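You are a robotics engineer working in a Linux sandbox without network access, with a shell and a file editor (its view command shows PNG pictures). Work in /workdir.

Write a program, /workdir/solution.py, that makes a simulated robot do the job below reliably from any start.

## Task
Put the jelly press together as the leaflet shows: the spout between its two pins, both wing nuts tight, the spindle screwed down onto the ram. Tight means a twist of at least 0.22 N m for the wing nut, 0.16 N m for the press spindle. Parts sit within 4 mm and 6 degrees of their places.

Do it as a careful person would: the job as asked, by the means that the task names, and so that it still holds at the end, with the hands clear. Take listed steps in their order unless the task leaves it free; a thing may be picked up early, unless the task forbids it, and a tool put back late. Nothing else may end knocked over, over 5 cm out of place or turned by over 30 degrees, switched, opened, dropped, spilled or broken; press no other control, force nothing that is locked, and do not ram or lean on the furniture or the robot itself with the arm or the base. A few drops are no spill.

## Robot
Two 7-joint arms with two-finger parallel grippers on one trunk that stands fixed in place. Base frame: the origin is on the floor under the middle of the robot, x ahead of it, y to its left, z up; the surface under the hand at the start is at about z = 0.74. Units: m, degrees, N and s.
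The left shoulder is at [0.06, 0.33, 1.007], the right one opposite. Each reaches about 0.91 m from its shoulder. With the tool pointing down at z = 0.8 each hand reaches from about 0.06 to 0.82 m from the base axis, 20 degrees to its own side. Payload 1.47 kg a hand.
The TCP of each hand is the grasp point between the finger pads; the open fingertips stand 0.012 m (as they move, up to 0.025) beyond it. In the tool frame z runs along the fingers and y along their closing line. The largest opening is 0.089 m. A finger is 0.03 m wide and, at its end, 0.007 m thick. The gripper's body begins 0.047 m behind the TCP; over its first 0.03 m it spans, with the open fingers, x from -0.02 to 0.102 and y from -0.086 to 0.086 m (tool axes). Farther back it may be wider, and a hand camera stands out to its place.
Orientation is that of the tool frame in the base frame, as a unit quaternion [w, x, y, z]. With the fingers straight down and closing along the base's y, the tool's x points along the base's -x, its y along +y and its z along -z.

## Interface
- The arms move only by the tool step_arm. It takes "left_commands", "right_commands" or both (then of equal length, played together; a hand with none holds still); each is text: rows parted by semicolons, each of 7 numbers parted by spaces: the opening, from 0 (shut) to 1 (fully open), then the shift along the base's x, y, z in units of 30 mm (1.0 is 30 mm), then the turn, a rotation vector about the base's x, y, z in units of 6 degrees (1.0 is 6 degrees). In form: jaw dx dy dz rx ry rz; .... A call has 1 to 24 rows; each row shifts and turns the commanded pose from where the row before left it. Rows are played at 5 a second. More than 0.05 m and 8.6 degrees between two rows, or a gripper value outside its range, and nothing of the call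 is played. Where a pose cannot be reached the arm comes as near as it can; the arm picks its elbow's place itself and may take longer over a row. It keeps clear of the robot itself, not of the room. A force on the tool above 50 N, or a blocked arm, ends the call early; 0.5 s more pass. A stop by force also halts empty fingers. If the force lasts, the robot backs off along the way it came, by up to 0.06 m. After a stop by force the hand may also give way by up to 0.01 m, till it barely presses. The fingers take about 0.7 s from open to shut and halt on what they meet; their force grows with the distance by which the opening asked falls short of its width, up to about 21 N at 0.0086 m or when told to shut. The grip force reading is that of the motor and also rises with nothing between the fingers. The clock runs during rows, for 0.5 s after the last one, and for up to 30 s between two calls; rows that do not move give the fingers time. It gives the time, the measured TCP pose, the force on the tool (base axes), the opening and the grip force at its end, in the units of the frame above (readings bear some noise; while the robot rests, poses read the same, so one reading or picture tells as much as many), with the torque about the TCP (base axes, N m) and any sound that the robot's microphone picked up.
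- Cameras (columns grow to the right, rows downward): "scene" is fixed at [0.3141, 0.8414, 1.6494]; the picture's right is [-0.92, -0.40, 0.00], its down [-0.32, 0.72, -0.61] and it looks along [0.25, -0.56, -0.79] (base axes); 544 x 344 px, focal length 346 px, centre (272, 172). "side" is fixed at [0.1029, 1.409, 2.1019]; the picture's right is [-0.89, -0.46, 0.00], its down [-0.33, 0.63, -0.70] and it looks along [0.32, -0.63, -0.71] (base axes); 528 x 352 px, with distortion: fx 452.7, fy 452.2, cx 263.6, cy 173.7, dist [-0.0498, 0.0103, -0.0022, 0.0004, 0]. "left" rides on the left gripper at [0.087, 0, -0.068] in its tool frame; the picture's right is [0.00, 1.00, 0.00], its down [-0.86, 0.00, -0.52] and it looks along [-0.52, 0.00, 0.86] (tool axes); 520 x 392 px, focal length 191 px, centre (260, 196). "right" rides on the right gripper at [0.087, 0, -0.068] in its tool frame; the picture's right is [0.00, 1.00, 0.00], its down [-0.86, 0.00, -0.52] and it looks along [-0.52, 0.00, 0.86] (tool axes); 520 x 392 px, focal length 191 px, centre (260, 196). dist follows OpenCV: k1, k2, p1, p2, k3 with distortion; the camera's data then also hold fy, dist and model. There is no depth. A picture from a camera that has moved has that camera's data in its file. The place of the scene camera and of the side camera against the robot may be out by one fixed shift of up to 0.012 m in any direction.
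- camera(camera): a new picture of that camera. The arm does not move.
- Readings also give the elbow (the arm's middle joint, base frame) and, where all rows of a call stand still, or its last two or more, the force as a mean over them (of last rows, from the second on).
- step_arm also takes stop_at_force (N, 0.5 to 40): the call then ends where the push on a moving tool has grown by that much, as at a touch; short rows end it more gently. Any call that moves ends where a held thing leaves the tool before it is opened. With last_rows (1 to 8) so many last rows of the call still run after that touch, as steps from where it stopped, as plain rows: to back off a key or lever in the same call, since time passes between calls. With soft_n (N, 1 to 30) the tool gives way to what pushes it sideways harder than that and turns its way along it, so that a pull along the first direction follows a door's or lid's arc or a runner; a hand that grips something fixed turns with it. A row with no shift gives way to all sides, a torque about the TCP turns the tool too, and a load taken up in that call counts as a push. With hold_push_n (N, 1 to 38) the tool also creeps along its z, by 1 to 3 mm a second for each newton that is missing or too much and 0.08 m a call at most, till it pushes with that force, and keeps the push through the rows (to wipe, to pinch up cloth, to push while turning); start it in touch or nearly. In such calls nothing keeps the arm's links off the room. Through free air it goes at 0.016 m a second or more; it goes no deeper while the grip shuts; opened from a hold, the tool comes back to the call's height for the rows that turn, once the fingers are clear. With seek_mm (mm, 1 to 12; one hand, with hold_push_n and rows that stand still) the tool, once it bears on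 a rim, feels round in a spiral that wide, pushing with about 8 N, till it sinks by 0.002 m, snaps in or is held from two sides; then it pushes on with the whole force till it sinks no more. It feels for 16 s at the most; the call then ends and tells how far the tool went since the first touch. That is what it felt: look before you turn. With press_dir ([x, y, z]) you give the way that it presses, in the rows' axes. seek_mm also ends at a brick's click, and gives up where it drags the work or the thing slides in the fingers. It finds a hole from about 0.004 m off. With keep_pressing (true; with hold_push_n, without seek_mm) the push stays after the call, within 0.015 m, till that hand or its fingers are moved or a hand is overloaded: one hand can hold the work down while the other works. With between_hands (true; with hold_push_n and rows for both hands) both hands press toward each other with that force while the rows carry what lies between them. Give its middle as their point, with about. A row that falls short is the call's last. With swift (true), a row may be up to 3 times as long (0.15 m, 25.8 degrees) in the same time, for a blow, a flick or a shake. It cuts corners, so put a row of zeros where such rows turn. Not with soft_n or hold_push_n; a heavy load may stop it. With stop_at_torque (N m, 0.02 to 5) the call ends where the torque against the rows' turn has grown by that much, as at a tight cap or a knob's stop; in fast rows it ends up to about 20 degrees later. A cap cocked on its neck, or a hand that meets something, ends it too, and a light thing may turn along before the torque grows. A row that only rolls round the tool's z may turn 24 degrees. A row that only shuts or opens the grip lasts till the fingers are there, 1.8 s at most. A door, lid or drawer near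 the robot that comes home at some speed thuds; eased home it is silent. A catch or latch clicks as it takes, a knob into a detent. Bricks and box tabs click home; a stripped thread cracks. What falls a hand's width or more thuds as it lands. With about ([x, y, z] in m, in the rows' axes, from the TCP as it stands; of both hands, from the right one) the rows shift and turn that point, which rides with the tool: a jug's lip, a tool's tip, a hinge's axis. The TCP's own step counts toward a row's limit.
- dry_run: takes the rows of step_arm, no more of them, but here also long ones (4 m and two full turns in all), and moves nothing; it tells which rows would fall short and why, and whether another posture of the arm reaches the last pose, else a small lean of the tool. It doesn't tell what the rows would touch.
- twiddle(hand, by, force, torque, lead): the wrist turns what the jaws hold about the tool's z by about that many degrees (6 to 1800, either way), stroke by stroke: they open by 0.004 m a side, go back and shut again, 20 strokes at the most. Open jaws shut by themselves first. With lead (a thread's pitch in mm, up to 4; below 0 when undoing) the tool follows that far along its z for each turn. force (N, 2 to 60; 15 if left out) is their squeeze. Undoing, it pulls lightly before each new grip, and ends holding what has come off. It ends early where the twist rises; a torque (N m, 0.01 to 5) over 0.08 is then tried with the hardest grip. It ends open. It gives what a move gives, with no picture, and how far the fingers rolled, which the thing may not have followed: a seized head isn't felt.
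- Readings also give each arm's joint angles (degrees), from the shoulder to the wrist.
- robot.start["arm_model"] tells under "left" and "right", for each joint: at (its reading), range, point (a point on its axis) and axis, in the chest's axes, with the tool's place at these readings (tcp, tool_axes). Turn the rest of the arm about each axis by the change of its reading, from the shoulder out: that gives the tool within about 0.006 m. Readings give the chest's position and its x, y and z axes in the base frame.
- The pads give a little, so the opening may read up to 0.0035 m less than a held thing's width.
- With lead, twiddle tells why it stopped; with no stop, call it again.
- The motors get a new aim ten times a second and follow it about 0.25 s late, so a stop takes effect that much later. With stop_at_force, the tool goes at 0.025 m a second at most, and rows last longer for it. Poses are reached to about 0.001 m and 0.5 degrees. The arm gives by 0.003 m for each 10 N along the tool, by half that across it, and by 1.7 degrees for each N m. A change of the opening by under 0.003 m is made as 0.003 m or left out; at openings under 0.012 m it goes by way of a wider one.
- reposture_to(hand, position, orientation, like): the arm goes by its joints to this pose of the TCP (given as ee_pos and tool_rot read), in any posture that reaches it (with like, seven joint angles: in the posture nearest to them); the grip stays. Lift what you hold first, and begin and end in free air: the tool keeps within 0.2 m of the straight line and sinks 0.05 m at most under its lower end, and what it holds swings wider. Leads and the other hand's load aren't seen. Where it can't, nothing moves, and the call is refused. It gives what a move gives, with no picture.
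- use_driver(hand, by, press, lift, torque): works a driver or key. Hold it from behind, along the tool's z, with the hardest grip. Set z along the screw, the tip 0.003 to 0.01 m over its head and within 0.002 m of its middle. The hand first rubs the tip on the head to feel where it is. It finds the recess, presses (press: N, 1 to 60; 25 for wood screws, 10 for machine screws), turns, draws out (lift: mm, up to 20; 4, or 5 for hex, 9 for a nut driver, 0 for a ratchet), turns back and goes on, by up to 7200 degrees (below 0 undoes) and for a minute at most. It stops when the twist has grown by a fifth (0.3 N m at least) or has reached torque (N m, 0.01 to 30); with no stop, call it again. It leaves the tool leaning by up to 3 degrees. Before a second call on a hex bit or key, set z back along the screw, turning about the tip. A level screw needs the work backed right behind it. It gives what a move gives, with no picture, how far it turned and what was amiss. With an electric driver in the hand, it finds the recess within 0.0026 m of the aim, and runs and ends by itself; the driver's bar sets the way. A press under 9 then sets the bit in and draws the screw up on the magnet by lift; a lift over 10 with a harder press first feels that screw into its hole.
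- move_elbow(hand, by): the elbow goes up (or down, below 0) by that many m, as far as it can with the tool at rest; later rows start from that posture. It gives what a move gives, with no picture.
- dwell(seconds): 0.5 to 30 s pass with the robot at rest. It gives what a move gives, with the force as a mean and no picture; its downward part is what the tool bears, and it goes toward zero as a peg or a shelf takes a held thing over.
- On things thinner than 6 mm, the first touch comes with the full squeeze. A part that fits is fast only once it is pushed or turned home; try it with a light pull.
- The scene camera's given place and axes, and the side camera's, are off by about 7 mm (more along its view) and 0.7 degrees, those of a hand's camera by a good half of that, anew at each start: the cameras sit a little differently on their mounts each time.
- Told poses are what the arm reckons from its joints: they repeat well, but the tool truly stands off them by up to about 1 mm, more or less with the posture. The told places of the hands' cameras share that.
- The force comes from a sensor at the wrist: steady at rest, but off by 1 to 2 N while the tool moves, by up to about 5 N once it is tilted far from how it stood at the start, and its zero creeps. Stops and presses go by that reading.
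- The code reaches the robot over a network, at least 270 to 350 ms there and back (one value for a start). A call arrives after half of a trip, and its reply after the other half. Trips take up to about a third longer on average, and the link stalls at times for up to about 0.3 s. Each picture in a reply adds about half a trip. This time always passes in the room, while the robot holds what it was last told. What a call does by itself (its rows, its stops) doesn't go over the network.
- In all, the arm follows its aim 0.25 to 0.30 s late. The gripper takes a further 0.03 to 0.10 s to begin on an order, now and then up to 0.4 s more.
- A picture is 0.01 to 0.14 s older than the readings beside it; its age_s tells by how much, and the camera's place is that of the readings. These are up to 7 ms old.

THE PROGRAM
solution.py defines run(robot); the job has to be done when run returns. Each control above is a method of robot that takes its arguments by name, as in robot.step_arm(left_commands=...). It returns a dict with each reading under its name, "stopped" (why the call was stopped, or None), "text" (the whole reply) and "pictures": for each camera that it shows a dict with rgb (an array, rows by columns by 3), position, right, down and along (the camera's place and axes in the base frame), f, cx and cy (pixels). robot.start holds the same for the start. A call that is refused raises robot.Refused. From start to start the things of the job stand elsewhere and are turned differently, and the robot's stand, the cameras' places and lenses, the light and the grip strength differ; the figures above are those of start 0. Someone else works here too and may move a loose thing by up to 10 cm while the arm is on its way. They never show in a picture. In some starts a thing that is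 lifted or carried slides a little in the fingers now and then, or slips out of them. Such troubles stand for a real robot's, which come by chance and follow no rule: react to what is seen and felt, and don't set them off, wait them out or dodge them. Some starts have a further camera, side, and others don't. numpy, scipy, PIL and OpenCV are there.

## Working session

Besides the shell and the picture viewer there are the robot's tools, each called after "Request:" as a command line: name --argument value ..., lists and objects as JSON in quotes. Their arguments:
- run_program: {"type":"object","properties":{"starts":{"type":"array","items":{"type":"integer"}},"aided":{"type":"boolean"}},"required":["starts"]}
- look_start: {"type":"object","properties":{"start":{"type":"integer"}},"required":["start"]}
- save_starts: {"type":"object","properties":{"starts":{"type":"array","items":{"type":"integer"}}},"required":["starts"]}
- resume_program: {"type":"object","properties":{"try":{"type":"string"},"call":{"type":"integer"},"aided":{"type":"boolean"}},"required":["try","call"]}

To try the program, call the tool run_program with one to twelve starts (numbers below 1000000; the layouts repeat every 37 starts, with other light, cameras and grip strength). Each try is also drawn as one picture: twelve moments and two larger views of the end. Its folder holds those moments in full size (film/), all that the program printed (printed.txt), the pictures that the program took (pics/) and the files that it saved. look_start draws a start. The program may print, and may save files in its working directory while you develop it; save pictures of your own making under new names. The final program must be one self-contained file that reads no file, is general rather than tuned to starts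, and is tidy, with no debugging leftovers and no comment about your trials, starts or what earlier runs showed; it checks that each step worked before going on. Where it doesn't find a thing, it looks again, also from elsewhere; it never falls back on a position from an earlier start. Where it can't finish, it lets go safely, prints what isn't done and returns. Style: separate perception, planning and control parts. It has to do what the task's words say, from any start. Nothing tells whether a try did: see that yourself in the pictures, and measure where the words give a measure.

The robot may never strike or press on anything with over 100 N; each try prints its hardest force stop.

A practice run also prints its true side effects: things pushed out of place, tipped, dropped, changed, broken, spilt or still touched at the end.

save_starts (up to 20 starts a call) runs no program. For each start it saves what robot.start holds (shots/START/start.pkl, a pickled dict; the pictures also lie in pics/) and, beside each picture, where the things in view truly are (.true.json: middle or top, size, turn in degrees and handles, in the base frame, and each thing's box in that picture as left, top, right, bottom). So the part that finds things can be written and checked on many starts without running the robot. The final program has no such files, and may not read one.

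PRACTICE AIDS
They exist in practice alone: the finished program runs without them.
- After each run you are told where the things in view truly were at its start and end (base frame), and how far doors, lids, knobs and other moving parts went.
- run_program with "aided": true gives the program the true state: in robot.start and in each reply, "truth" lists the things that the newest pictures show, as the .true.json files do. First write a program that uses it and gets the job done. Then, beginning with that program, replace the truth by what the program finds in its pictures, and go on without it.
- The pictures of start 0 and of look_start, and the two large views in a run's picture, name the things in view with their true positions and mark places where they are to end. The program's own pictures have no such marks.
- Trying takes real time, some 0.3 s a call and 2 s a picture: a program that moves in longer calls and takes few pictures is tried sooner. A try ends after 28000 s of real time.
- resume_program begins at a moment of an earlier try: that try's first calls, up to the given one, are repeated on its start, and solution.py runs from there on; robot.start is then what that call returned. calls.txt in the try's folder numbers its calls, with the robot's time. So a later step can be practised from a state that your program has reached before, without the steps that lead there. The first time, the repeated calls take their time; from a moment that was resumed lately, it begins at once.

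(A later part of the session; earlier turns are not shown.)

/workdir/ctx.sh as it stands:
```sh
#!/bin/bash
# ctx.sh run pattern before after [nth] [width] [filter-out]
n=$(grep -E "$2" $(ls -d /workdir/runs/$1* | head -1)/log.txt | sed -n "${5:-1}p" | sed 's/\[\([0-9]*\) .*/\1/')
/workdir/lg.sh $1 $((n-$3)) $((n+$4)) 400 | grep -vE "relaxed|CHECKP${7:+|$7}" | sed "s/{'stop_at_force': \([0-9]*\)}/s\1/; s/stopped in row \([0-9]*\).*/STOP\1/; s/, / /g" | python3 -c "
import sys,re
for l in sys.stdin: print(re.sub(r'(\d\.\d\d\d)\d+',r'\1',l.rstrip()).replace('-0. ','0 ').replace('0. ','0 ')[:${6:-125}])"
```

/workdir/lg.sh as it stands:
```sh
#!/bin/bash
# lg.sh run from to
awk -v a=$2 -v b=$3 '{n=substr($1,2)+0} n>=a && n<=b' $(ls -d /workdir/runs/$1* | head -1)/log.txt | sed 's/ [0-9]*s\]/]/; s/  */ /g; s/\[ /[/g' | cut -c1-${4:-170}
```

```bash
cd /workdir && cat src/b_parts.py src/g_grips.py
```

```text
# Part models. Each has its origin in the middle of its foot, and z up as it is assembled.

POST = 112 * MM           # from the stand's middle to each post, along its x
PLATE = 32 * MM           # height of the stand's plate
POST_TOP = 160 * MM       # height of the shoulders that bear the yoke
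STUD_TOP = 190 * MM
SOCKET = 56 * MM          # from the ring's middle to each socket's middle
NINTH = 40 * DEG
PINS = [(side * x, y) for x, y in ((24.2, -95.4), (62.5, 74)) for side in (1, -1)]    # in mm


def bored(inner, outer, low, high, at=(0, 0), sides=12):
    return wall(polygon(inner, sides) + at, polygon(outer, sides) + at, low, high)


def stand_solids():
    ear = [(x, y * side) for x, y in ((90, 24), (122, 24), (132, 20), (136, 10))
           for side in (1, -1)]
    half = [prism(ear, 20, 32), lathe((7.5, 32), (7.5, 160), at=(112, 0), sides=16),
            lathe((4, 160), (4, 185), (3, 190), at=(112, 0), sides=12)]
    pins = [lathe((3, 32), (3, 38.5), (1.2, 43), at=at, sides=10) for at in PINS]
    return [lathe((104, 20), (104, 32), sides=40)] + pins + repeated(half, 2)


def pan_solids():
    def arc(radius):
        gap = np.arcsin(15.7 / radius)
        return radius * np.array([heading(a)[:2] for a in np.linspace(gap, 2 * np.pi - gap, 35)])

    spout = [np.vstack([box((86.6, 92), ys, (4, 19.6)), box((122,), ys, (4, 8))])
             for ys in ((15.7, 18.8), (-15.7, -18.8))]
    floor = [prism(arc(92.1), 0, 4), box((80, 122), (-18.8, 18.8), (0, 4))]
    boss = np.vstack([prism(polygon(43.3, 9), 4, 9), prism(polygon(40.3, 9), 12, 12)])
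    return wall(arc(88), arc(92.1), 4, 19.4)[1:] + spout + floor + [boss]


def ring_solids():
    slope = np.tan(NINTH / 2)

    def band(inner, outer, height):
        return prism([(r, r * slope * side) for r in (inner, outer) for side in (1, -1)], 0, height)

    webs = [prism([(r, side * y) for r in (49.8, 62.2) for y in (15.75, r * slope)], 4, 18)
            for side in (1, -1)]
    return repeated([band(44, 49.8, 18), band(49.8, 62.2, 4), band(62.2, 68, 18)] + webs, 9)


def stave_solids():
    return [box((-15.3, 15.3), (-5.9, 5.9), (0, 77.3)),
            np.vstack([box((-13.5, 13.5), (-3, 3), (77.3, 93)),
                       box((-11.8, 11.8), (-1.3, 1.3), (95.4,))])]


def yoke_solids():
    def edge(*xs):
        return [(x, np.interp(x, (20, 128), (17.4, 10.7))) for x in xs]

    def across(*xs):
        return prism([(x, y * side) for x, y in edge(*xs) for side in (1, -1)], 0, 16)

    half = [across(8, 20, 106), across(118, 127.5), box((-8, 8), (8, 17.4), (0, 16))]
    half += [prism([(x, y * side) for x, w in edge(106, 118) for y in (6, w)], 0, 16)
             for side in (1, -1)]
    return repeated(half + bored(4.9, 8.6, 0, 16, (112, 0)), 2) + bored(6, 13.3, 0, 22, sides=16)


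def nut_solids():
    rings = ((3.7, 0), (3.7, 12.2), (9, 0), (7.2, 12.2))
    hub = [MM * np.array([(*polygon(r, 12)[j], z) for r, z in rings for j in (i - 1, i)])
           for i in range(12)]
    wing = [(r, y, z) for r, z in ((6.4, 2.2), (20.6, 9.2), (22.5, 20.8), (14.2, 22.2), (6, 11))
            for y in (-1.7, 1.7)]
    return hub + repeated([MM * np.array(wing)], 2)


def spindle_solids():
    lobe = [(0, 0), (18.3, -10.6), (25.9, -3.1), (25.9, 3.1), (18.3, 10.6)]
    return [lathe((5.8, 0), (5.8, 60), sides=12)] + repeated([prism(lobe, 60, 74.6)], 6)


def rack_solids():
    xs = (-70, -57, -43, -7, 7, 43, 57, 70)
    ys = (-75, -62.6, -29.4, -16.6, 16.6, 29.4, 62.6, 75)
    bars = [box(xs[i:i + 2], (-75, 75), (0, 22)) for i in (0, 2, 4, 6)]
    webs = [box(xs[i:i + 2], ys[j:j + 2], (0, 22)) for i in (1, 3, 5) for j in (0, 2, 4, 6)]
    return bars + webs + [box((-69, 69), (-74, 74), (0, 8))]


def board_solids():
    block = [box((70, 88.5), (-25, 25), (8, 35)), box((101.5, 120), (-25, 25), (8, 35)),
             box((88.5, 101.5), (6.5, 25), (8, 35)), box((88.5, 101.5), (-25, -6.5), (8, 35)),
             box((88.5, 101.5), (-6.5, 6.5), (8, 11))]
    return block + [box((-125, 125), (-35.8, 35.8), (0, 8)), box((-4.7, 59.7), (-3.7, 3.7), (8, 16))]


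SHAPES = {
    "stand": Shape(stand_solids()),
    "pan": Shape(pan_solids()),
    "ring": Shape(ring_solids(), 3 * MM),
    "stave": Shape(stave_solids(), 2.5 * MM),
    "hoop": Shape(wall(polygon(60, 9), polygon(64.3, 9), 0, 15.8), 3 * MM),
    "ram": Shape([lathe((47.5, 0), (47.5, 15.2), sides=32), lathe((15.6, 15.2), (15.6, 95.8))]),
    "yoke": Shape(yoke_solids(), 3 * MM),
    "washer": Shape(bored(4, 10.9, 0, 3.6, sides=16), 1.5 * MM),
    "nut": Shape(nut_solids(), 1.5 * MM),
    "spindle": Shape(spindle_solids(), 2.5 * MM),
    "rack": Shape(rack_solids()),
    "board": Shape(board_solids()),
}

# The gripper, in the tool frame.

WIDEST = 0.089
DOWN = np.diag([-1.0, 1.0, -1.0, 1.0])


def finger_length(opening):
    """How far the fingertips stand beyond the TCP."""
    return np.sqrt(0.055 ** 2 - (opening / 2 - 0.009) ** 2) - 0.0299


@lru_cache(maxsize=None)
def gripper_shape(millimetres):
    def link(half_width, corners):
        return np.roll(prism(corners, -half_width, half_width), 1, axis=1)

    pad, tip = millimetres / 2, finger_length(millimetres * MM) / MM
    sine, cosine = (pad - 9) / 55, (tip + 29.9) / 55
    knuckle = np.array([(0, 8), (44, 26.5), (50, 25), (57, 9), (55, -6), (0, -8)])
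    root = np.array([(4, -38), (13, -38), (19, -43), (33, -60), (30, -68), (4, -66)])
    finger = [box((-15, 15), (pad, pad + 7), (tip - 8, tip)),
              box((-15, 15), (pad, pad + 12.5), (tip - 46, tip - 7)), link(14, root + (pad, tip)),
              link(14, [(pad + 3, tip - 46), (12, -76), (40, -85), (pad + 30, tip - 68)]),
              link(10, knuckle @ [(sine, cosine), (cosine, -sine)] + (35, -92))]
    body = [np.vstack([box((-22, 27), (-52, 52), (-46,)), box((-26, 32), (-54, 54), (-66,))]),
            np.vstack([box((-26, 32), (-54, 54), (-66,)), box((-38, 38), (-54, 54), (-150,))]),
            lathe((41, -250), (41, -150), sides=12), box((-59, -30), (-17, 17), (-124, -79)),
            box((72, 110), (-16, 16), (-101, -63)),
            np.vstack([box((30, 40), (-9, 9), (-135, -105)), box((80,), (-9, 9), (-100, -75))])]
    return Shape(finger + [s * (1, -1, 1) for s in finger] + body)


def gripper(opening):
    return gripper_shape(round(opening / MM))


def open_fingertips():
    """The ends of the open fingers, as closely as they show in a picture."""
    pad, tip = WIDEST / 2 / MM + 0.3, finger_length(WIDEST) / MM
    finger = np.vstack([box((-14.7, 14.7), (pad, pad + thickness), (tip - back,))
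                        for back, thickness in ((1.3, 7), (40, 9.2))])
    return Shape([finger, finger * (1, -1, 1)], 2 * MM)


def tool_pose(point, yaw, lean=np.zeros(3)):
    """A tool that points down with its camera facing yaw, then leans by a rotation vector."""
    return shift(*point) @ turn(lean) @ turn(Z * yaw) @ DOWN


def yaw_and_lean(tool):
    axis = np.cross(-Z, tool[:3, 2])
    lean = unit(axis) * np.arctan2(norm(axis), -tool[2, 2])
    return azimuth(-(turn(-lean) @ tool)[:3, 0]), lean


def lean_of(tools):
    return np.arccos(np.clip(-tools[..., 2, 2], -1, 1))


# =============================================================================================
# Planning: grips, seats and transfers
# =============================================================================================

# Where a part can be pinched: a point between the pads, the closing line, the part's width there,
# how far below the point the fingers reach, and whether the pads meet only a small spot.
Pinch = namedtuple("Pinch", "point axis width depth price spot")
# The tool's pose in the part's frame once it holds it, and as the fingers begin to close.
Grip = namedtuple("Grip", "pose closing width price")
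Take = namedtuple("Take", "hand thing grip opening")


def pinches(point, axis, width, depths, price=0.0, degrees=(0,), spot=False):
    """Pinches in some turns about the part's z, each dearer the less deep the fingers reach."""
    return [Pinch(carry(turn(Z * angle * DEG), MM * np.array(point)),
                  carry(turn(Z * angle * DEG), axis), width * MM, depth * MM, price + 0.2 * k, spot)
            for angle in degrees for k, depth in enumerate(depths)]


LEANS = np.radians([0, 10, -10, 20, -20, 35, -35, 45, -45, 55, -55])
SIDES, ROUND_ABOUT = range(0, 360, 40), range(0, 180, 15)
PINCHES = {
    "pan": pinches((89.4, 0, 13), X, 6, [8.8], 0, range(40, 321, 20)),
    "ring": pinches((56, 0, 13), X, 24, [11, 3.5], 0, SIDES),
    "stave": [pinch for height, price in ((66, 0), (48, 0.1), (30, 0.4), (14, 0.5))
              for pinch in pinches((0, 0, height), Y, 11.8, [11, -3], price)
              + pinches((0, 0, height), X, 30.6, [5, 1, -2.7], price + 0.05)]
    + pinches((0, 0, 87), Y, 6, [8, 3], 0.2) + pinches((0, 0, 87), X, 27, [8, 3], 0.2),
    "hoop": pinches((62.2, 0, 12), X, 4.4, [10, 3.5], 0, SIDES),
    "ram": pinches((0, 0, 80), X, 31.2, [14, 6], 0, ROUND_ABOUT),
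    "yoke": pinches((0, 0, 8), Y, 34.8, [7]),
    "washer": (pinches((0, 0, 2), X, 21.8, [4.5], 0, ROUND_ABOUT, spot=True)
               + pinches((0, 0, 2), X, 21.8, [1.3], 1.5, ROUND_ABOUT, spot=True)),
    "nut": (pinches((0, 0, 17), Y, 3.4, [4])
            + pinches((0, 0, 18.5), X, 44.6, [5.3, 3.8], 0.3, spot=True)
            + pinches((0, 0, 11), Z, 22.2, [5, 2], 0.2) + pinches((0, 0, 6), Z, 12.2, [-2.5], 0.6)
            + pinches((0, 0, 9), X, 45, [2], 0.8)),
    "spindle": (pinches((0, 0, 67.3), Y, 52.5, [8], 0, (0, 60, 120))
                + pinches((0, 0, 67.3), X, 53, [12], 0.2, (0, 60, 120))
                + pinches((0, 0, 67.3), Z, 14.6, [-8], 0.2)
                + pinches((0, 0, 42), X, 11.6, [8], 0.4, range(0, 180, 30))),
}


def hides_foot(kind, tool):
    """Whether a part's top hides its foot from the camera of a tool, given in the part's frame."""
    eye, (radius, _, height) = origin(tool @ CAMERA_ON_TOOL), SHAPES[kind].high
    return norm(eye[:2]) * height < 1.6 * radius * eye[2]


def grips(kind, pose):
    """The grips on a part in a pose, from above or leaning about the closing line.

    Where that line slopes, the tool either slopes with it or stays level; then the pads turn the
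    part into line, unless they meet only a spot of it.
    """
    found, back = [], inverse(pose)
    for pinch in PINCHES[kind]:
        point, axis = carry(pose, pinch.point), pose[:3, :3] @ pinch.axis
        slope = np.arcsin(np.clip(axis[2], -1, 1))
        if abs(slope) > 55 * DEG:
            continue
        down = unit(axis[2] * axis - Z)
        aside = np.cross(axis, down)
        for lean, flip in itertools.product(LEANS[:-2] if pinch.spot else LEANS, (1, -1)):
            along, rise = np.cos(lean) * down + np.sin(lean) * aside, 0.015 * abs(np.sin(lean))
            offset = rise
            if pinch.spot:
                offset = 0.015 * np.cos(lean) - 1.2 * pinch.depth * np.tan(45 * DEG - abs(lean))
            tip = point + (pinch.depth - rise) * down + np.sign(lean) * offset * aside
            tool = shift(*tip - finger_length(pinch.width) * along)
            tool[:3, :3] = np.c_[np.cross(flip * axis, along), flip * axis, along]
            price = (pinch.price + 3 * pinch.spot * max(abs(lean) - 15 * DEG, 0)
                     + 0.5 * (kind == "spindle" and hides_foot(kind, back @ tool)))
            if abs(slope) < 27 * DEG:
                found.append(Grip(back @ tool, back @ tool, pinch.width, price))
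            if 4 * DEG < abs(slope) < (20 if pinch.spot else 55) * DEG:
                level = back @ turned_about(point, aside * slope) @ tool
                held = level if pinch.spot else back @ tool
                found.append(Grip(held, level, pinch.width, price + abs(slope)))
    return found


def tipping(kind, tool):
    """The poses, in its own frame, through which a part in a tool is tipped to be carried.

    The pan hangs with its far side down; held level, its weight would pry the fingers apart.
    """
    near = unit(origin(tool) * (1, 1, 0))
    far = near * (SHAPES[kind].corners @ near).min()
    angles = np.arange(0, 36 if kind == "pan" else 1, 5) * DEG
    return [turned_about(far, np.cross(near, Z) * angle) for angle in angles]


# How a part goes in: on what it sits, and where; its height over its seat when it may first
# touch, and when it is let go; how far it is turned so that its thread takes.
Fitting = namedtuple("Fitting", "base spots entry release twist", defaults=(0, 0))
FITTINGS = {
    "stand": Fitting("stand", [np.eye(4)], 0),
    "pan": Fitting("stand", [place(0, 0, PLATE, -90 * DEG)], 11 * MM),
    "ring": Fitting("pan", [shift(z=4 * MM)], 8 * MM),
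    "stave": Fitting("ring", [turn(Z * NINTH * k) @ place(SOCKET, 0, 4 * MM, 90 * DEG)
                              for k in range(9)], 14 * MM),
    "hoop": Fitting("ring", [shift(z=81.5 * MM)], 18 * MM, 11.5 * MM),
    "ram": Fitting("ring", [shift(z=18 * MM)], 81.3 * MM),
    "yoke": Fitting("stand", [shift(z=POST_TOP)], 30 * MM),
    "washer": Fitting("stand", [shift(x, 0, POST_TOP + 16 * MM) for x in (POST, -POST)],
                      14 * MM, 4 * MM),
    "nut": Fitting("washer", [shift(z=11 * MM)], 3 * MM, twist=45 * DEG),
    "spindle": Fitting("yoke", [shift(z=19 * MM)], 3 * MM, twist=45 * DEG),
}

# How a threaded part is driven home: its pitch and its travel; the height on it at which the
# fingertips work and their opening as they drive and as they go back; the angle of a stroke, and
# how much of it is play; the twist, in N m, that it is given.
Thread = namedtuple("Thread", "pitch travel height drive back stroke play twist")
THREADS = {
    "nut": Thread(1.25 * MM, 7.4 * MM, 8 * MM, 23 * MM, 55 * MM, 190 * DEG, 10 * DEG, 0.38),
    "spindle": Thread(5 * MM, 24.5 * MM, 58 * MM, 0, 60 * MM, 240 * DEG, 0, 0.3),
}


class Seat(namedtuple("Seat", "base local entry release twist", defaults=(0, 0, 0))):
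    """A place for a part, in the frame of the thing that takes it, or on the table."""

    @property
    def pose(self):
        return self.base.pose @ self.local if self.base else self.local

    def turned(self, motion):
        return self._replace(local=self.local @ motion)


def seats_for(world, kind):
    """All places for the parts of a kind."""
    base, spots, *fitting = FITTINGS[kind]
    return [Seat(thing, spot, *fitting) for thing in world.every(base) for spot in spots]


def seat_under(world, thing):
    """The seat in which a part sits, or on whose thread it runs; or None."""
    symmetry = KINDS[thing.kind].symmetry
    for seat in seats_for(world, thing.kind):
        off = inverse(seat.pose) @ thing.pose
        if seat.twist:
            off[2, 3] -= np.clip(off[2, 3], -THREADS[thing.kind].travel - 2 * MM, 0)
        turned = 0 if seat.twist or not symmetry else wrap(yaw_of(off), 2 * np.pi / symmetry)
        if norm(origin(off)) < 3.5 * MM and max(tilt_of(off), abs(turned)) < 5.5 * DEG:
            return seat
    return None


def driving_pose(chain, point, yaw):
    """The tool's pose with its fingertips round a point, leaning no more than the reach asks."""
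    outward = np.cross(-Z, unit((point - chain.shoulder) * (1, 1, 0)))
    for lean in np.arange(0, 25) * DEG:
        tool = tool_pose(point + 0.008 * Z, yaw, outward * lean) @ shift(z=-0.017)
        if chain.stretch(tool) < LONGEST_ARM - 2 * MM:
            return tool
    return None


def cheapest(options, extra):
    """Go through (least cost, option) pairs by their full cost, finding extra costs as needed."""
    waiting = []
    for count, (least, option) in enumerate(sorted(options, key=lambda pair: pair[0])):
        while waiting and waiting[0][0] <= least:
            yield heapq.heappop(waiting)[2]
        cost = least + extra(*option)
        if cost < np.inf:
            heapq.heappush(waiting, (cost, count, option))
    yield from (option for *_, option in sorted(waiting))


def crowding(gap):
    return np.inf if gap < 0.6 * MM else max(0.0, 1 - gap / (6 * MM)) ** 2


def column_gap(room, tool, opening, height=0.06):
    """The clearance of a hand that comes straight down to a pose."""
    gap = lowest(tool, opening) - TABLE + 5.3 * MM
    if gap < 5.3 * MM:
        return 0
    for lift in np.arange(0, height + MM, 0.015):
        gap = min(gap, room.gap(gripper(opening), raised(tool, lift), 6 * MM))
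        if gap < 0:
            break
    return gap


def approach(room, thing, grip):
    """The opening with which to come down on a thing, and the cost of how close that is."""
    tool, options = thing.pose @ grip.closing, []
    if gripper(grip.width + 3 * MM).gap(carry(inverse(grip.pose), thing.shape.cloud), MM) < 0:
        return 0, np.inf
    for margin in (11 * MM, 7 * MM, 4 * MM, 2.5 * MM):
        opening = max(grip.width + 2 * margin, 0.013)
        cost = crowding(column_gap(room, tool, opening)) + 2 * crowding(margin - MM)
        cost += 9 * (column_gap(Room(thing.cloud), raised(tool, MM), opening, 0.02) < 0.6 * MM)
        options.append((cost, -opening))
        if cost == 0:
            break
    cost, opening = min(options)
    sight = np.linspace(origin(raised(tool, 0.03) @ CAMERA_ON_TOOL), thing.middle, 30)[:-4]
    hidden = room.tree.query(sight, distance_upper_bound=6 * MM)[0].min() < np.inf
    return -opening, cost + 0.3 * hidden if cost < 9 else np.inf


def parting(width):
    """The opening with which a part is let go."""
    return max(width + 7 * MM, 0.013)


def put_efforts(chain, grip, goals, seat, most_lean):
    """How awkward it is to bring a gripped part to each of some poses, fitted like a seat.

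    A part is never let go with one finger under it.
    """
    efforts = chain.effort(shift(z=seat.entry + 5 * MM) @ goals @ grip.pose)
    if seat.twist:
        efforts = np.maximum(efforts, chain.effort(goals @ turn(-Z * seat.twist) @ grip.pose))
    tools = goals @ grip.pose
    return np.where((lean_of(tools) < most_lean) & (abs(tools[:, 2, 1]) < 0.45), efforts, np.inf)


def put_crowding(room, grip, seat):
    tool = raised(seat.pose, seat.release) @ grip.pose
    return crowding(column_gap(room, tool, parting(grip.width)))


def tipping_cost(room, chain, kind, pose, grip):
    tools = [pose @ tip @ grip.pose for tip in tipping(kind, grip.pose)[1:]]
    return max((chain.effort(tool) - lean_of(tool)
                + crowding(room.gap(gripper(grip.width), tool) / 3) for tool in tools), default=0)


class Planner:
    """Chooses the hand, the grip and the place for each move of a part."""

    def __init__(self, world, chains):
        self.world, self.chains, self.failed = world, chains, []

    def distrust(self, tool, width):
        """The cost of a grip's likeness to those that have just failed."""
        likeness = [int(width == other_width) + int(apart(tool, other)[1] < 25 * DEG)
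                    for other, other_width in self.failed]
        return 0.25 * sum(likeness) if likeness.count(2) < 3 else np.inf

    def room(self, *without, balls=()):
        clouds = [thing.cloud for thing in self.world.besides(*without)]
        return Room(np.vstack([np.zeros((0, 3))] + clouds), balls)

    def next_seat(self, kind):
        """The next place for a part of a kind, in each of the turns that it may have there.

        Places at the end of the arms' reach come first, then those that are close to a post.
        """
        def urgency(seat):
            tool = tool_pose(origin(seat.pose) + 0.1 * Z, 0)
            stretch = min(chain.stretch(tool) for chain in self.chains.values())
            return max(stretch, LONGEST_ARM), abs(carry(inverse(stand.pose), origin(seat.pose))[0])

        (stand,), taken = self.world.every("stand"), self.world.fitted(kind)
        seat = max((seat for seat in seats_for(self.world, kind) if all(
            norm((origin(seat.pose) - origin(other.pose))[:2]) > 0.015 for other in taken)),
            key=urgency)
        turns = 24 if seat.twist else KINDS[kind].symmetry or 12
        return [seat.turned(turn(Z * 2 * np.pi * k / turns)) for k in range(turns)]

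    def transfers(self, things, seats, most_lean, prices=0):
        """Takes, each with a seat, by which a thing gets to one of the seats; the best first."""
        if not seats:
            return
        rooms = {thing: self.room(thing) for thing in things}
        goals, options = np.array([seat.pose for seat in seats]), []
        for thing in things:
            ways = prices + 0.3 * norm(goals[:, :3, 3] - origin(thing.pose))
            for grip, (hand, chain) in itertools.product(grips(thing.kind, thing.pose),
                                                         self.chains.items()):
                tool = thing.pose @ grip.closing
                pick = chain.effort(tool) + grip.price + self.distrust(tool, grip.width)
                if pick < np.inf:
                    costs = pick + ways + put_efforts(chain, grip, goals, seats[0], most_lean)
                    options += [(costs[i], (hand, thing, grip, seats[i]))
                                for i in np.argsort(costs)[:6] if costs[i] < np.inf]
        approaches = {}

        def extra(hand, thing, grip, seat):
            room, ends = rooms[thing], (thing.pose, raised(seat.pose, seat.entry))
            if id(grip) not in approaches:
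                approaches[id(grip)] = approach(room, thing, grip)
            if approaches[id(grip)][1] == np.inf:
                return np.inf
            return approaches[id(grip)][1] + put_crowding(room, grip, seat) + sum(
                tipping_cost(room, self.chains[hand], thing.kind, end, grip) for end in ends)

        for hand, thing, grip, seat in cheapest(options, extra):
            yield Take(hand, thing, grip, approaches[id(grip)][0]), seat

    def direct(self, things, most_lean):
        """Transfers of one of some parts straight to its seat."""
        kind = things[0].kind
        things = [thing for thing in things if kind == "spindle" or tilt_of(thing.pose) < 30 * DEG]
        return self.transfers(things, self.next_seat(kind), most_lean)

    def relays(self, thing, most_lean, chain, shunned):
        """Transfers of a part to a place on the table from which an arm can take it to its seat.

        It is tipped away from the robot if it has to be laid down. Squat parts may be set down
        tilted, as they right themselves.
        """
        rest = rests_of(thing.moved(turn(Y * 10 * DEG) @ thing.pose))[0]
        room, finals = self.room(thing), self.next_seat(thing.kind)
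        goals, onward = np.array([seat.pose for seat in finals]), []
        for grip in grips(thing.kind, rest):
            efforts = put_efforts(chain, grip, goals, finals[0], most_lean)
            costs = (efforts[i] + put_crowding(room, grip, finals[i])
                     for i in np.argsort(efforts)[:6] if efforts[i] < np.inf)
            onward.append((grip, chain, next((cost for cost in costs if cost < np.inf), np.inf)))
        places, prices = self.waiting_places(thing, rest, onward, shunned)
        steps = {"nut": 3, "ram": 2, "washer": 4}.get(thing.kind, 0) * lying(thing)
        tilts, drop = 12 * DEG * np.arange(-steps, steps + 1), 4 * MM * (thing.kind in SMALL)
        rests = [resting(thing.shape, X * tilt) @ rest for tilt in tilts]
        seats = [Seat(None, pose @ rest, drop, drop) for pose in places for rest in rests]
        return self.transfers([thing], seats, np.pi, (prices[:, None] + abs(tilts)).ravel())

    def detours(self, thing):
        """Transfers of a lying part to a place where it lies free and can be stood up."""
        seats, prices = [], []
        for rest in rests_of(thing)[1:]:
            onward = [(grip, chain, lean_of(grip.pose)) for grip in grips(thing.kind, rest)
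                      if lean_of(grip.pose) < 70 * DEG for chain in self.chains.values()]
            places, more = self.waiting_places(thing, rest, onward)
            seats += [Seat(None, pose @ rest, 8 * MM, 8 * MM) for pose in places]
            prices += list(more)
        return self.transfers([thing], seats, np.pi, np.array(prices))

    def waiting_places(self, thing, rest, onward, shunned=()):
        """Free places at which a part at rest can be taken by a grip that goes on, with costs."""
        places, prices = self.free_places(thing, rest)
        best, alone = np.full(len(places), np.inf), Thing(thing.kind, raised(rest, TABLE))
        for grip, chain, cost in onward:
            if cost < np.inf and approach(Room([]), alone, grip)[1] < np.inf:
                best = np.minimum(best, chain.effort(places @ rest @ grip.pose) + grip.price + cost)
        for pose in shunned:
            best[norm(places[:, :2, 3] - origin(pose)[:2]) < 0.1] = np.inf
        return places[best < np.inf], (prices + best)[best < np.inf]

    def free_places(self, thing, rest):
        """Poses on the table with room for a part, and the cost of how crowded each is."""
        outline = self.world.outline
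        cells = grid(outline.min(0), outline.max(0), 0.025).reshape(-1, 3)
        extent = norm(carry(rest, thing.shape.corners)[:, :2]).max()
        points = np.vstack([other.cloud for other in self.world.besides(thing)])
        gaps = cKDTree(points[:, :2]).query(cells[:, :2])[0] - extent
        edge = depth_inside(outline, cells) - extent
        reach = np.max([norm(cells - chain.shoulder) for chain in self.chains.values()], 0)
        prices = 8 * np.maximum(0.07 - gaps, 0) + 8 * np.maximum(0.07 - edge, 0)
        usable = np.flatnonzero((gaps > 0.015) & (edge > 0.02) & (reach < 1.15))
        angles = np.arange(0, 360, 20) * DEG
        places = [place(*cells[i], angle) for i in usable for angle in angles]
        return np.reshape(places, (-1, 4, 4)), np.repeat(prices[usable], len(angles))
```

```bash
cd /workdir && cat src/f_route.py src/g_views.py; cat devtail.py off.py hx.sh
```

```text
# =============================================================================================
# Planning: reach, clearance and routes
# =============================================================================================

LONGEST_ARM = 0.642       # from shoulder to wrist, with the elbow still a little bent
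FLANGE = 0.247            # from the TCP back to the level of the wrist joint
WRIST_OFFSET = 0.076      # from the tool's axis to the wrist joint
ROW_SHIFT, ROW_TURN = 0.035, 8 * DEG
OVER_LOOSE_THINGS = TABLE + 0.115
BERTH = 0.02              # clearance kept while crossing the table

Load = namedtuple("Load", "shape pose")               # a held part; its pose is in the tool's frame
Route = namedtuple("Route", "across down joints")


class Chain:
    """The joints of one arm."""

    def __init__(self, model, chest):
        self.zero, self.limits = np.radians(model["at"]), np.radians(model["range"])
        self.points = carry(chest, model["point"])
        self.axes = unit(np.array(model["axis"]) @ chest[:3, :3].T)
        self.shoulder = self.points[0]
        self.tool = chest @ shift(*model["tcp"])
        self.tool[:3, :3] = chest[:3, :3] @ np.array(model["tool_axes"]).T
        quarter, half = (np.array([turned_about(p, a * angle)
                                   for p, a in zip(self.points, self.axes)])
                         for angle in (np.pi / 2, np.pi))
        self.fixed = (np.eye(4) + half) / 2
        self.cosine, self.sine = np.eye(4) - self.fixed, quarter - self.fixed

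    def forward(self, joints):
        """The tool's pose, and a point and the direction of each joint's axis."""
        angles = (joints - self.zero)[:, None, None]
        frames = np.array(list(itertools.accumulate(
            self.fixed + np.cos(angles) * self.cosine + np.sin(angles) * self.sine, np.matmul)))
        points, axes = (np.einsum("nij,nj->ni", frames[:, :3, :3], v)
                        for v in (self.points, self.axes))
        return frames[-1] @ self.tool, points + frames[:, :3, 3], axes

    def solve(self, joints, tool, moving=np.ones(7), rounds=12):
        """The joints that the least motion leads to for this pose, or None."""
        for _ in range(rounds):
            now, points, axes = self.forward(joints)
            error = np.r_[origin(tool) - origin(now), turn_vector(tool @ inverse(now))]
            if norm(error) < 1e-3:
                inside = np.all(np.abs(joints - self.limits.mean(1))
                                < np.ptp(self.limits, axis=1) / 2 - 3 * DEG)
                return joints if inside else None
            slopes = np.hstack([np.cross(axes, origin(now) - points), axes]) * moving[:, None]
            step = slopes @ np.linalg.solve(slopes.T @ slopes + 1e-4 * np.eye(6), error)
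            joints = joints + step * min(1, 0.3 / np.abs(step).max())
        return None

    def elbow_up(self, tool):
        """The joints for a pose with the upper arm not rolled, or None."""
        guess = np.radians([0, 10, 0, 100, 0, 90, 0])
        guess[0] = azimuth(origin(tool) - self.shoulder) * self.axes[0, 2]
        return self.solve(guess, tool, np.arange(7) != 2, 40)

    def stretch(self, tools):
        """About how far the wrist stands from the shoulder at each pose."""
        axis = tools[..., :3, 2]
        back = self.shoulder - tools[..., :3, 3] + FLANGE * axis
        along = np.sum(back * axis, -1)
        return np.hypot(along, norm(back - along[..., None] * axis) - WRIST_OFFSET)

    def wrist_angle(self, tools):
        """About how far the last joint is turned from the middle of its range at each pose."""
        side, axis = tools[..., :3, 0], tools[..., :3, 2]
        level = side + (axis - Z) * side[..., 2:] / (1.0001 - axis[..., 2:])
        out = tools[..., :3, 3] - self.shoulder
        return wrap(np.arctan2(level[..., 1], level[..., 0]) - np.arctan2(out[..., 1], out[..., 0]))

    def effort(self, tools):
        """How awkward each pose is for the arm; infinite if it is out of reach."""
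        lean, stretch, wrist = lean_of(tools), self.stretch(tools), abs(self.wrist_angle(tools))
        cost = lean + 10 * np.maximum(stretch - 0.61, 0) + np.maximum(wrist - 125 * DEG, 0)
        return np.where((lean < 58 * DEG) & (stretch < LONGEST_ARM) & (wrist < 155 * DEG),
                        cost, np.inf)

    def pulled_in(self, tool):
        """The pose, drawn level toward the shoulder till it is within reach."""
        inward = unit((self.shoulder - origin(tool)) * (1, 1, 0))
        for _ in range(20):
            excess = self.stretch(tool) - LONGEST_ARM
            if excess < 0.1 * MM:
                break
            tool = shift(*inward * excess) @ tool
        return tool

    def balls(self, joints):
        """Middles of balls that cover the links; the first ones cover the column."""
        tool, points, axes = self.forward(joints)
        bones = [self.shoulder - 0.26 * Z, *points[[0, 2, 3, 4]],
                 origin(tool) - FLANGE * tool[:3, 2]]
        bulge = points[4] + 0.04 * np.sign(self.shoulder[1]) * axes[5]
        housing = [bulge, bulge + 0.05 * unit(points[3] - points[4])]
        return np.vstack([np.linspace(a, b, n) for a, b, n in
                          zip(bones, bones[1:], (7, 7, 2, 9, 3))] + housing)


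class Room:
    """What a moving hand must keep clear of: points on things, and balls on the robot."""

    LINK = 0.06

    def __init__(self, points, robot_balls=()):
        self.points = np.reshape(points, (-1, 3))
        self.balls = np.reshape(robot_balls, (-1, 3))
        self.tree = cKDTree(self.points)

    def gap(self, shape, pose, enough=BERTH):
        """The clearance of a body from the things, the table aside."""
        near = self.tree.query_ball_point(carry(pose, shape.middle), shape.radius + enough,
                                          return_sorted=False)
        gap = shape.gap(carry(inverse(pose), self.points[near]), enough)
        return min(gap, shape.gap(carry(inverse(pose), self.balls), enough + self.LINK) - self.LINK)

    def hand_gap(self, tool, opening, load=None, enough=BERTH):
        gap = self.gap(gripper(opening), tool, enough)
        return min(gap, self.gap(load.shape, tool @ load.pose, enough)) if load else gap

    def links_clear(self, balls):
        """Whether an arm's moving links are clear of the table, the things and the robot."""
        balls = balls[14:]
        others = norm(balls[:, None] - self.balls[7:]).min(initial=1) - 2 * self.LINK
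        things = self.tree.query(balls, distance_upper_bound=0.1)[0].min() - self.LINK
        return min(others, things, balls[:, 2].min() - self.LINK - TABLE) > 0.005


def lowest(tool, opening, load=None):
    """The height of the lowest point of a hand and what it holds."""
    low = carry(tool, gripper(opening).corners)[:, 2].min()
    return min(low, carry(tool @ load.pose, load.shape.corners)[:, 2].min()) if load else low


def glide(start, end, spin=None, when=(0, 1), step=ROW_SHIFT):
    """Tool poses along a line, turning by spin about the vertical over a part of the way."""
    (yaw, lean), (last_yaw, last_lean) = yaw_and_lean(start), yaw_and_lean(end)
    spin = wrap(last_yaw - yaw) if spin is None else spin
    moves = norm(origin(end) - origin(start)) / step
    turns = 1.05 * np.hypot(spin, norm(last_lean - lean)) / ROW_TURN
    knots = np.unique([0, *when, 1])
    poses = []
    for a, b in zip(knots, knots[1:]):
        count = max(moves * (b - a), turns if a == when[0] else 0, 1e-6)
        for t in np.linspace(a, b, int(np.ceil(count)) + 1)[1:]:
            share = np.interp(t, when, (0, 1))
            poses.append(tool_pose(origin(start) + t * (origin(end) - origin(start)),
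                                   yaw + share * spin, lean + share * (last_lean - lean)))
    return poses


def follow(chain, joints, poses, room):
    """The joints at the end of a way, or None if the arm can't go it."""
    for pose in poses:
        joints = chain.solve(joints, pose)
        if joints is None or not room.links_clear(chain.balls(joints)):
            return None
    return joints


def find_route(chain, joints, start, goal, room, opening, load=None):
    """A route that leads up, across and down to the goal; or None."""
    def column(foot, height):
        line = glide(foot, raised(foot, height - foot[2, 3]), step=0.02)
        return [foot] + [chain.pulled_in(pose) for pose in line]

    def clear(poses, margin):
        return all(room.hand_gap(pose, opening, load, margin + MM) >= margin for pose in poses)

    margins = [min(most, room.hand_gap(end, opening, load) - slack)
               for end, most, slack in ((start, 0, 2 * MM), (goal, 3 * MM, 0.7 * MM))]
    base = max(end[2, 3] + max(0, OVER_LOOSE_THINGS - lowest(end, opening, load))
               for end in (start, goal))
    spin = wrap(yaw_and_lean(goal)[0] - yaw_and_lean(start)[0])
    for height in base + np.array([0, 0.02, 0.045, 0.07, 0.1, 0.14, 0.18, 0.23]):
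        up, down = column(start, height), column(goal, height)[::-1]
        if not (clear(up, margins[0]) and clear(down, margins[1])):
            continue
        for way, when in itertools.product((spin, spin - np.copysign(2 * np.pi, spin)),
                                           ((0, 1), (0.5, 1), (0, 0.5))):
            across = [chain.pulled_in(pose) for pose in glide(up[-1], down[0], way, when)]
            if min(lowest(pose, opening, load) for pose in across) < OVER_LOOSE_THINGS - 0.01:
                continue
            if clear(across, BERTH - MM):
                end = follow(chain, joints, up[1:] + across + down[1:], room)
                if end is not None:
                    return Route(up[1:] + across, down[1:], end)
    return None


# =============================================================================================
# Planning: where to look from
# =============================================================================================

SURVEY_HEIGHT = TABLE + 0.32


def parking(chain):
    """Where a hand waits, out of the other's way and clear of the work."""
    side = np.sign(chain.shoulder[1])
    return tool_pose((0.3, side * 0.55, SURVEY_HEIGHT + 0.02), side * 130 * DEG)


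def coverage(view, cells):
    """How well a view shows each cell from each of four sides."""
    sight = view.eye - cells
    sides = np.array([X, Y, -X, -Y])
    facing = np.maximum(unit(sight * (1, 1, 0)) @ sides.T, 0) ** 2
    sharpness = np.minimum(0.42 / norm(sight), 1.1) ** 3
    return facing * (sharpness * view.shows(cells))[:, None]


def next_views(chains, views, cells, outline, count, least_gain):
    """The hands and tool poses whose pictures would add the most to what is seen of the cells."""
    options = []
    for hand, chain in chains.items():
        for radius, bearing, facing in itertools.product(
                (0.32, 0.42, 0.52, 0.62), np.arange(-120, 121, 15) * DEG,
                np.arange(45, 316, 45) * DEG):
            point = chain.shoulder * (1, 1, 0) + radius * heading(bearing) + SURVEY_HEIGHT * Z
            own_side = point[1] * np.sign(chain.shoulder[1]) > -0.1
            if own_side and -0.06 < depth_inside(outline, point):
                tool = tool_pose(point, bearing + facing)
                options.append((hand, tool, coverage(views[0].imagined(tool), cells)))
    covered, chosen = sum(coverage(view, cells) for view in views), []
    while options and len(chosen) < count:
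        gains = [np.mean(np.exp(-2 * covered) * (1 - np.exp(-2 * more))) for *_, more in options]
        if max(gains) < least_gain:
            break
        hand, tool, more = options.pop(int(np.argmax(gains)))
        covered = covered + more
        chosen.append((hand, tool))
    return chosen


def views_round(chains, room, point, height, count):
    """Hands and tool poses that show a point from several sides, with the camera over it."""
    def clear(chain, tool):
        while room.hand_gap(chain.pulled_in(tool), WIDEST, enough=0.03) < 0.025:
            tool = raised(tool, 0.015)
        return chain.pulled_in(tool)

    chosen = []
    for yaw in np.arange(count) * 2 * np.pi / count:
        options = []
        for (hand, chain), turned in itertools.product(chains.items(), np.radians([0, 25, -25])):
            aim = point + height * Z - 0.02 * heading(yaw + turned)
            tool = clear(chain, tool_pose(aim, yaw + turned))
            if abs(chain.wrist_angle(tool)) < 150 * DEG:
                cost = norm(origin(tool) - aim) + 0.05 * abs(turned) + 0.1 * chain.stretch(tool)
                options.append((cost, hand, tool))
        chosen += [option[1:] for option in sorted(options, key=lambda option: option[0])[:1]]
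    return chosen


import os, pickle, time
np.set_printoptions(precision=3, suppress=True, linewidth=200)
_log = open("log.txt", "w"); _calls = [0]; _t0 = time.process_time()
def note(*a):
    _log.write("[%d %.0fs] " % (_calls[0], time.process_time() - _t0) + " ".join("%.3f" % x if isinstance(x, float) else str(x) for x in a).replace("np.float64", "").replace("array", "") + "\n"); _log.flush()

class Spy:
    def __init__(self, robot, start=None): self._r = robot; self.start = start or robot.start; self.Refused = robot.Refused
    def __getattr__(self, n):
        f = getattr(self._r, n)
        def g(**k):
            flush(); _calls[0] += 1
            try: r = f(**k)
            except Exception as e:
                note("   !", n, repr(e)[:300]); _calls[0] -= 1; raise
            if n != "camera":
                h = k.get("hand") or ("left" if "left_commands" in k else "right")
                o = {a: b for a, b in k.items() if "commands" not in a and a != "hand"}
                rows = np.array([x.split() for x in k.get(h + "_commands", "0 0 0 0 0 0 0").split(";")], float)
                extra = [l for l in r["text"].split("\n") if "sound" in l.lower() or n != "step_arm" and ":" not in l]
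                note("   .", h[0], n if n != "step_arm" else "%dx%s" % (len(rows), (rows.sum(0)[1:] * [30, 30, 30, 6, 6, 6]).round(1)), o or "", "p", (np.array(r[h + "_ee_pos"]) * 1e3).round(1), "F", r[h + "_contact_force"], "T", r[h + "_ft_torque"], "w%.1f g%.0f" % (r[h + "_grip_width"] * 1e3, r[h + "_grasp_force"]), r["stopped"] or "", extra or "")
                self.last = {a: b for a, b in r.items() if a != "pictures"}; self.last_call = _calls[0]
            if n == "camera": self.truth = r.get("truth")
            return r
        return g

def checkpoint(job, label):
    spy = job.arms["left"].robot
    st = dict(start={**{k: v for k, v in spy.start.items() if k != "pictures"}, **spy.last}, outline=job.world.outline, parked=set(job.parked),
              things=[(t.kind, t.pose, t.fitted, t.shape.solids if t.kind == "clutter" else None) for t in job.world.things],
              arms={h: (a.lens.error, a.jaw) for h, a in job.arms.items()}, bias={h: a.bias for h, a in job.arms.items()},
              held={h: (job.world.things.index(a.held), a.load.pose) for h, a in job.arms.items() if a.held})
    pickle.dump(st, open("ck_%d.pkl" % _calls[0], "wb")); note("CHECKPOINT", label)

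def restore(robot, run, call):
    st = pickle.load(open("/workdir/runs/%s/ck_%d.pkl" % (run, call), "rb")); _calls[0] = call
    spy = Spy(robot, st["start"]); spy.last = st["start"]
    job = Job(spy); job.world.outline = st["outline"]; job.parked = st["parked"]
    for k, p, f, s in st["things"]:
        t = Thing(k, p, Shape(s, 6 * MM) if s else None); t.fitted = f; job.world.things.append(t)
    for h, (e, j) in st["arms"].items(): job.arms[h].lens.error, job.arms[h].jaw = e, j
    for h, b in st.get("bias", {}).items(): job.arms[h].bias = b; job.arms[h].read(st["start"])
    for h, (i, p) in st.get("held", {}).items(): a = job.arms[h]; a.held = job.world.things[i]; a.load = Load(a.held.shape, p)
    return job

_look = Arm.look
_pending = []
def flush():
    for n, d, w in _pending:
        d["after"] = [(t.kind, t.pose) for t in w.things if t.kind != "clutter"]; pickle.dump(d, open("v_%d.pkl" % n, "wb"))
    _pending.clear()
def look(self):
    v = _look(self); w = self.dev_world
    tr = getattr(self.robot, "truth", None)
    if tr and self.held:
        t = self.held; tr = tr["things"] if isinstance(tr, dict) else tr
        c = [x for x in tr if t.kind in x["name"].split()[-1]]
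        if c:
            x = min(c, key=lambda x: norm(np.array(x["centre"]) - t.middle))
            note("      truth-belief(tool axes)", t.kind, ((np.array(x["centre"]) - t.middle) @ self.tool[:3, :3] / MM).round(1), "tilt", x["tilt"], round(tilt_of(t.pose) / DEG, 1))
    _pending.append((_calls[0], dict(hand=self.hand, opening=self.opening, lens=self.lens.error, told=v.told, focal=v.focal, centre=v.centre, png=cv2.imencode('.png', (v.rgb[..., ::-1] * 255).round().astype(np.uint8))[1],
                     things=[(t.kind, t.pose) for t in w.things if t.kind != "clutter"]), w))
    return v
Arm.look = look
_init = Job.__init__
def init(self, robot):
    _init(self, robot)
    for a in self.arms.values(): a.dev_world = self.world
Job.__init__ = init
def resumed(job):
    job.begin = lambda start: None
    print("undone:", job.work(None))
_run = run
def run(robot):
    try:
        import warnings; warnings.simplefilter("ignore")
        if "experiment" in globals(): return experiment(robot)
        if RESUME: return resumed(restore(robot, *RESUME))
        _run(Spy(robot))
    finally: flush()
"""offline restore of a checkpoint"""
import os,sys
os.makedirs('/tmp/off',exist_ok=True); os.chdir('/tmp/off')
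import glob
exec(''.join(open(f).read() for f in sorted(glob.glob('/workdir/src/*.py')))+open('/workdir/devtail.py').read())
def note(*a): print(" ".join("%.3f" % x if isinstance(x, float) else str(x) for x in a).replace("np.float64", "").replace("array", ""))
class Fake:
    Refused=Exception; start=None
def load(run,call):
    run=os.path.basename(sorted(glob.glob('/workdir/runs/%s*'%run))[0])
    return restore(Fake(),run,call)
#!/bin/bash
# hx.sh along lateral tip down
cat > /workdir/solution.py <<P
import numpy as np
def run(robot):
    a,b,t,d=$1,$2,$3,$4
    ac=np.array([-0.927,-0.374,0]); lat=np.cross([0,0,1],ac)
    rv=lat*t; sh=ac*a+lat*b+np.cross(np.radians(rv),[0,0,31.])-[0,0,d]
    def row(j,s,r): return "%f %f %f %f %f %f %f"%(j,*(s/30),*(r/6))
    z=np.zeros(3)
    r=robot.step_arm(left_commands=";".join([row(0,sh/2,rv/2)]*2+[row(0,z,z)]*4)); print(r["left_ee_pos"],r["left_contact_force"])
    robot.step_arm(left_commands=";".join([row(0.157,z,z)]*3))
    robot.step_arm(left_commands=";".join([row(0.157,np.array([0,0,10.]),z)]*3))
P
```

```bash
cd /workdir && ./ctx.sh 042_start358 "TAKE.*hoop" 0 40 1 170; ls runs/042_start358/*.pkl | tail -12 | tr '\n' ' '; ls runs/042_start358/ck_* | tr '\n' ' ' | sed 's/runs.042_start358.//g'
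```

```text
[425] confirm stave 0.390 [-0.091 -0.012 0.002] 0.420 [-0.382 -0.335 -0.244] [0.271 0.02 -0.327]
[425] SEATED stave True [0.008 -0.082 0.002] [0.011 0.003 0.008]
[425] TAKE left hoop [0.608 -0.071 0.748] tilt 0 lean 0 width 0.004 opening 0.026
[426] . l 22x[116.6 -206.8 70 -0.2 -0.1 -124.5] p [644.1 -18.1 980.7] F [0.5 -0.2 -0.4] T [0.04 0.05 0.01] w26.0 g0
[427] confirm hoop 0.400 [-0.308 1.081 0 ] 0.410 [-0.466 1.501 0 ] [0 0 0.614]
[428] . l 3x[-1.5 1. 0 0.1 0 0.2] p [642.4 -17.5 981. ] F [0.6 -0.1 -0.8] T [0.01 0.05 0.02] w26.0 g0
[429] . l 11x[0.2 0.4 -188.5 0.1 -0.1 0.1] s10 p [642.8 -16.6 792.6] F [0.6 0.1 -0.7] T [-0.01 0.05 0.02] w26.0 g0
[430] confirm hoop 0.380 [-0.746 0.654 0 ] 0.410 [-0.948 0.857 0 ] [0 0 -0.382]
[431] . l 3x[-0.9 0.4 -4.1 0.1 -0.1 0.1] p [641.9 -15.9 789. ] F [0.5 0.4 -0.7] T [-0.04 0.04 0.02] w26.0 g0
[432] . l 6x[0 -0.3 -16. 0.1 0 0.1] s4 p [641.4 -17.1 772.7] F [0.3 -0.1 -0.7] T [0.02 0.02 0.01] w26.0 g0
[433] . l 3x[0 0 0 0 0 0.] p [641.7 -17.1 773.1] F [0.4 -0.1 -0.5] T [0.0 0.0 0.01] w4.7 g21
[434] . l 9x[0 0 30 0 0 0.] s8 p [642. -16.9 803.2] F [0.3 -0.1 -1.5] T [0.07 -0.01 0.01] w4.7 g21
[435] inhand hoop 0.670 0.700 [-0.5 -0.1 0.4] [0.4 -0.1 0.3]
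[436] . l 18x[-1.2 229.5 184.8 -0.5 0.4 -35.6] p [641.1 212.8 987.8] F [0.3 0.2 -1.5] T [0.0 -0.02 0.02] w4.7 g20
[437] inhand hoop 0.700 0.740 [0.2 -0.6 -0.3] [0.9 0.1 0 ]
[437] confirm ring 0.500 [0.678 0.641 0 ] 0.520 [1.059 0.975 0.24 ] [0 0 -0.004]
[437] off [0.403 -0.203 96.457] [0.485 -0.598 0.091]
[438] . l 3x[0.1 0.4 0 -0.3 0.7 -0.1] p [641.1 212.6 987.8] F [0.3 0.2 -1.5] T [-0.01 -0.02 0.02] w4.7 g20
[439] . l 14x[0.1 0.6 -59.3 0.1 0.2 -0.1] s4 p [640.7 213.4 928.3] F [0.3 0.4 -1.4] T [-0.04 -0.03 0.02] w4.7 g21
[440] inhand hoop 0.690 0.700 [0 0 -0.] [-0.1 -0.1 -0.1]
[440] confirm ring 0.550 [-0.044 0.227 0 ] 0.550 [-0.08 0.281 -0.184] [0 0 -0.009]
[440] off [-0.196 -0.459 38.184] [-0.013 -0.095 0.208]
[441] . l 3x[0.5 0.1 0 0 0.1 -0.2] p [641.3 213. 928.9] F [0.6 0.3 -1.3] T [-0.01 0.0 0.02] w4.7 g21
[442] . l 6x[-0.1 0.5 -16.8 -0.1 -0.4 0.2] s4 p [641.9 213.3 911.9] F [0.5 0.3 -1.5] T [-0.01 -0.01 0.02] w4.7 g20
[443] inhand hoop 0.690 0.700 [0 0 0.1] [0.1 0 0 ]
[443] confirm ring 0.540 [0.025 0.148 0 ] 0.530 [-0.005 0.189 -0.1 ] [0 0 0.073]
[443] off [0.326 0.38 21.309] [0.177 -0.191 -0.329]
[444] . l 3x[-0.4 0.1 0.4 -0.1 0.2 0.3] s4 p [640.8 213.8 912.7] F [0.2 0.1 -1.5] T [0.02 -0.04 0.02] w4.7 g21
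[445] . l 10x[0 0 -11.1 0 0 0 ] s4 p [641. 213.7 901.7] F [0.6 0.4 -1.3] T [-0.02 0.01 0.02] w4.7 g20
[445] LEFT 0.140
[446] . l 4x[-3.3 -1.7 0.2 2.1 -5.2 -0.3] p [637.1 211.8 901.8] F [0.4 0.2 -1.2] T [0.01 -0.02 0.01] w4.7 g21
[447] . l 3x[0 0 0 0 0 0.] p [637.2 211.8 901.9] F [0.5 0.1 -0.4] T [0.01 0.04 0.02] w14.0 g0
[448] . l 5x[0 0 20.1 0 0 0 ] p [637.6 211.6 921.6] F [0.3 0.0 -0.9] T [0.01 0.01 0.02] w14.0 g0
[449] confirm hoop 0.080 [-0.03 0.004 -0.001] 0.090 [-0.133 -0.284 -1.732] [-0.78 0.336 -0.456]
[449] SEATED hoop False [0 0 0.] [0 0 0.]
[449] LOST the hoop does not look seated
[450] . l 7x[-46.3 -37.2 58.5 -1.6 4.3 8.4] p [591.1 174.7 980.3] F [0.3 0.0 -0.7] T [0.01 0.02 0.01] w88.4 g0
[452] . l 16x[-28. 9. -0.4 -0.5 0.4 -95. ] p [563. 183.5 979.4] F [0.6 0.2 -0.6] T [-0.03 0.06 0.01] w88.4 g0
[454] . l 7x[0 0 80.3 0 0 0 ] p [562.6 183.3 1060.5] F [0.3 0.2 -0.8] T [-0.02 0.01 0.01] w88.4 g0
[455] . l reposture_to {'position': [0.562 0.183 1.060] 'orientation': [-0.002 -0.216 0.976 0.0] 'like': [16.151 9.068 0.0 90.444 0.119 80.676 -138.909]} p [562.4 182.9 1
[456] . l 22x[20.9 19. 0 0.9 0.1 155.8] p [583.3 202. 1059.9] F [0.8 0.1 -0.7] T [0.0 0.08 0.02] w88.4 g0
[457] . l 14x[7.9 7.1 -80.2 0.3 -0.4 59.3] p [591.4 209.1 980.2] F [0.3 0.2 -0.9] T [-0.01 0.02 0.02] w88.4 g0
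[458] recheck yoke 0.620 0.640 [-0.146 0.765 0 ]
[458] found hoop [((0.22) ([0.586 0.188 0.852]) 14)]
[459] . l 22x[-291.5 340.4 99.5 0.1 0 -110 ] p [300.4 549.7 1080 ] F [0.4 0.2 -0.8] T [-0.02 0.03 0.02] w88.4 g0
[461] . l 3x[0 0 0 0 0 0.] p [300.5 549.6 1080 ] F [0.4 0.2 -0.9] T [-0.02 0.03 0.02] w88.4 g0
[462] . l reposture_to {'position': [0.300 0.549 1.08] 'orientation': [-0.001 0.907 -0.422 0.0] 'like': [-42.411 -29.649 0.0 125.999 -0.044 83.538 -92.303]} p [300.3 550 
[463] . l 3x[-0.5 -0.3 0 0 0 0.1] p [300.2 548.7 1080.1] F [0.2 0.6 -0.9] T [-0.07 0.0 0.02] w88.4 g0
[464] . l 2x[-0.4 1. -0.1 -0.1 0 0.1] s10 p [299.2 550 1079.9] F [0.5 0.3 -0.8] T [-0.02 0.05 0.02] w88.4 g0
[465] . r 4x[-0.9 0 -0.1 -0.1 0.3 -0.3] p [300.7 -549.6 1080.3] F [0.4 -0.2 0.4] T [0.04 0.06 -0.02] w88.9 g0
runs/042_start358/v_592.pkl runs/042_start358/v_61.pkl runs/042_start358/v_70.pkl runs/042_start358/v_73.pkl runs/042_start358/v_76.pkl runs/042_start358/v_79.pkl runs/042_start358/v_85.pkl runs/042_start358/v_88.pkl runs/042_start358/v_9.pkl runs/042_start358/v_91.pkl runs/042_start358/v_96.pkl runs/042_start358/v_98.pkl ck_109.pkl ck_135.pkl ck_160.pkl ck_184.pkl ck_207.pkl ck_234.pkl ck_264.pkl ck_288.pkl ck_304.pkl ck_333.pkl ck_361.pkl ck_400.pkl ck_425.pkl ck_449.pkl ck_50.pkl ck_56.pkl ck_85.pkl 
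```

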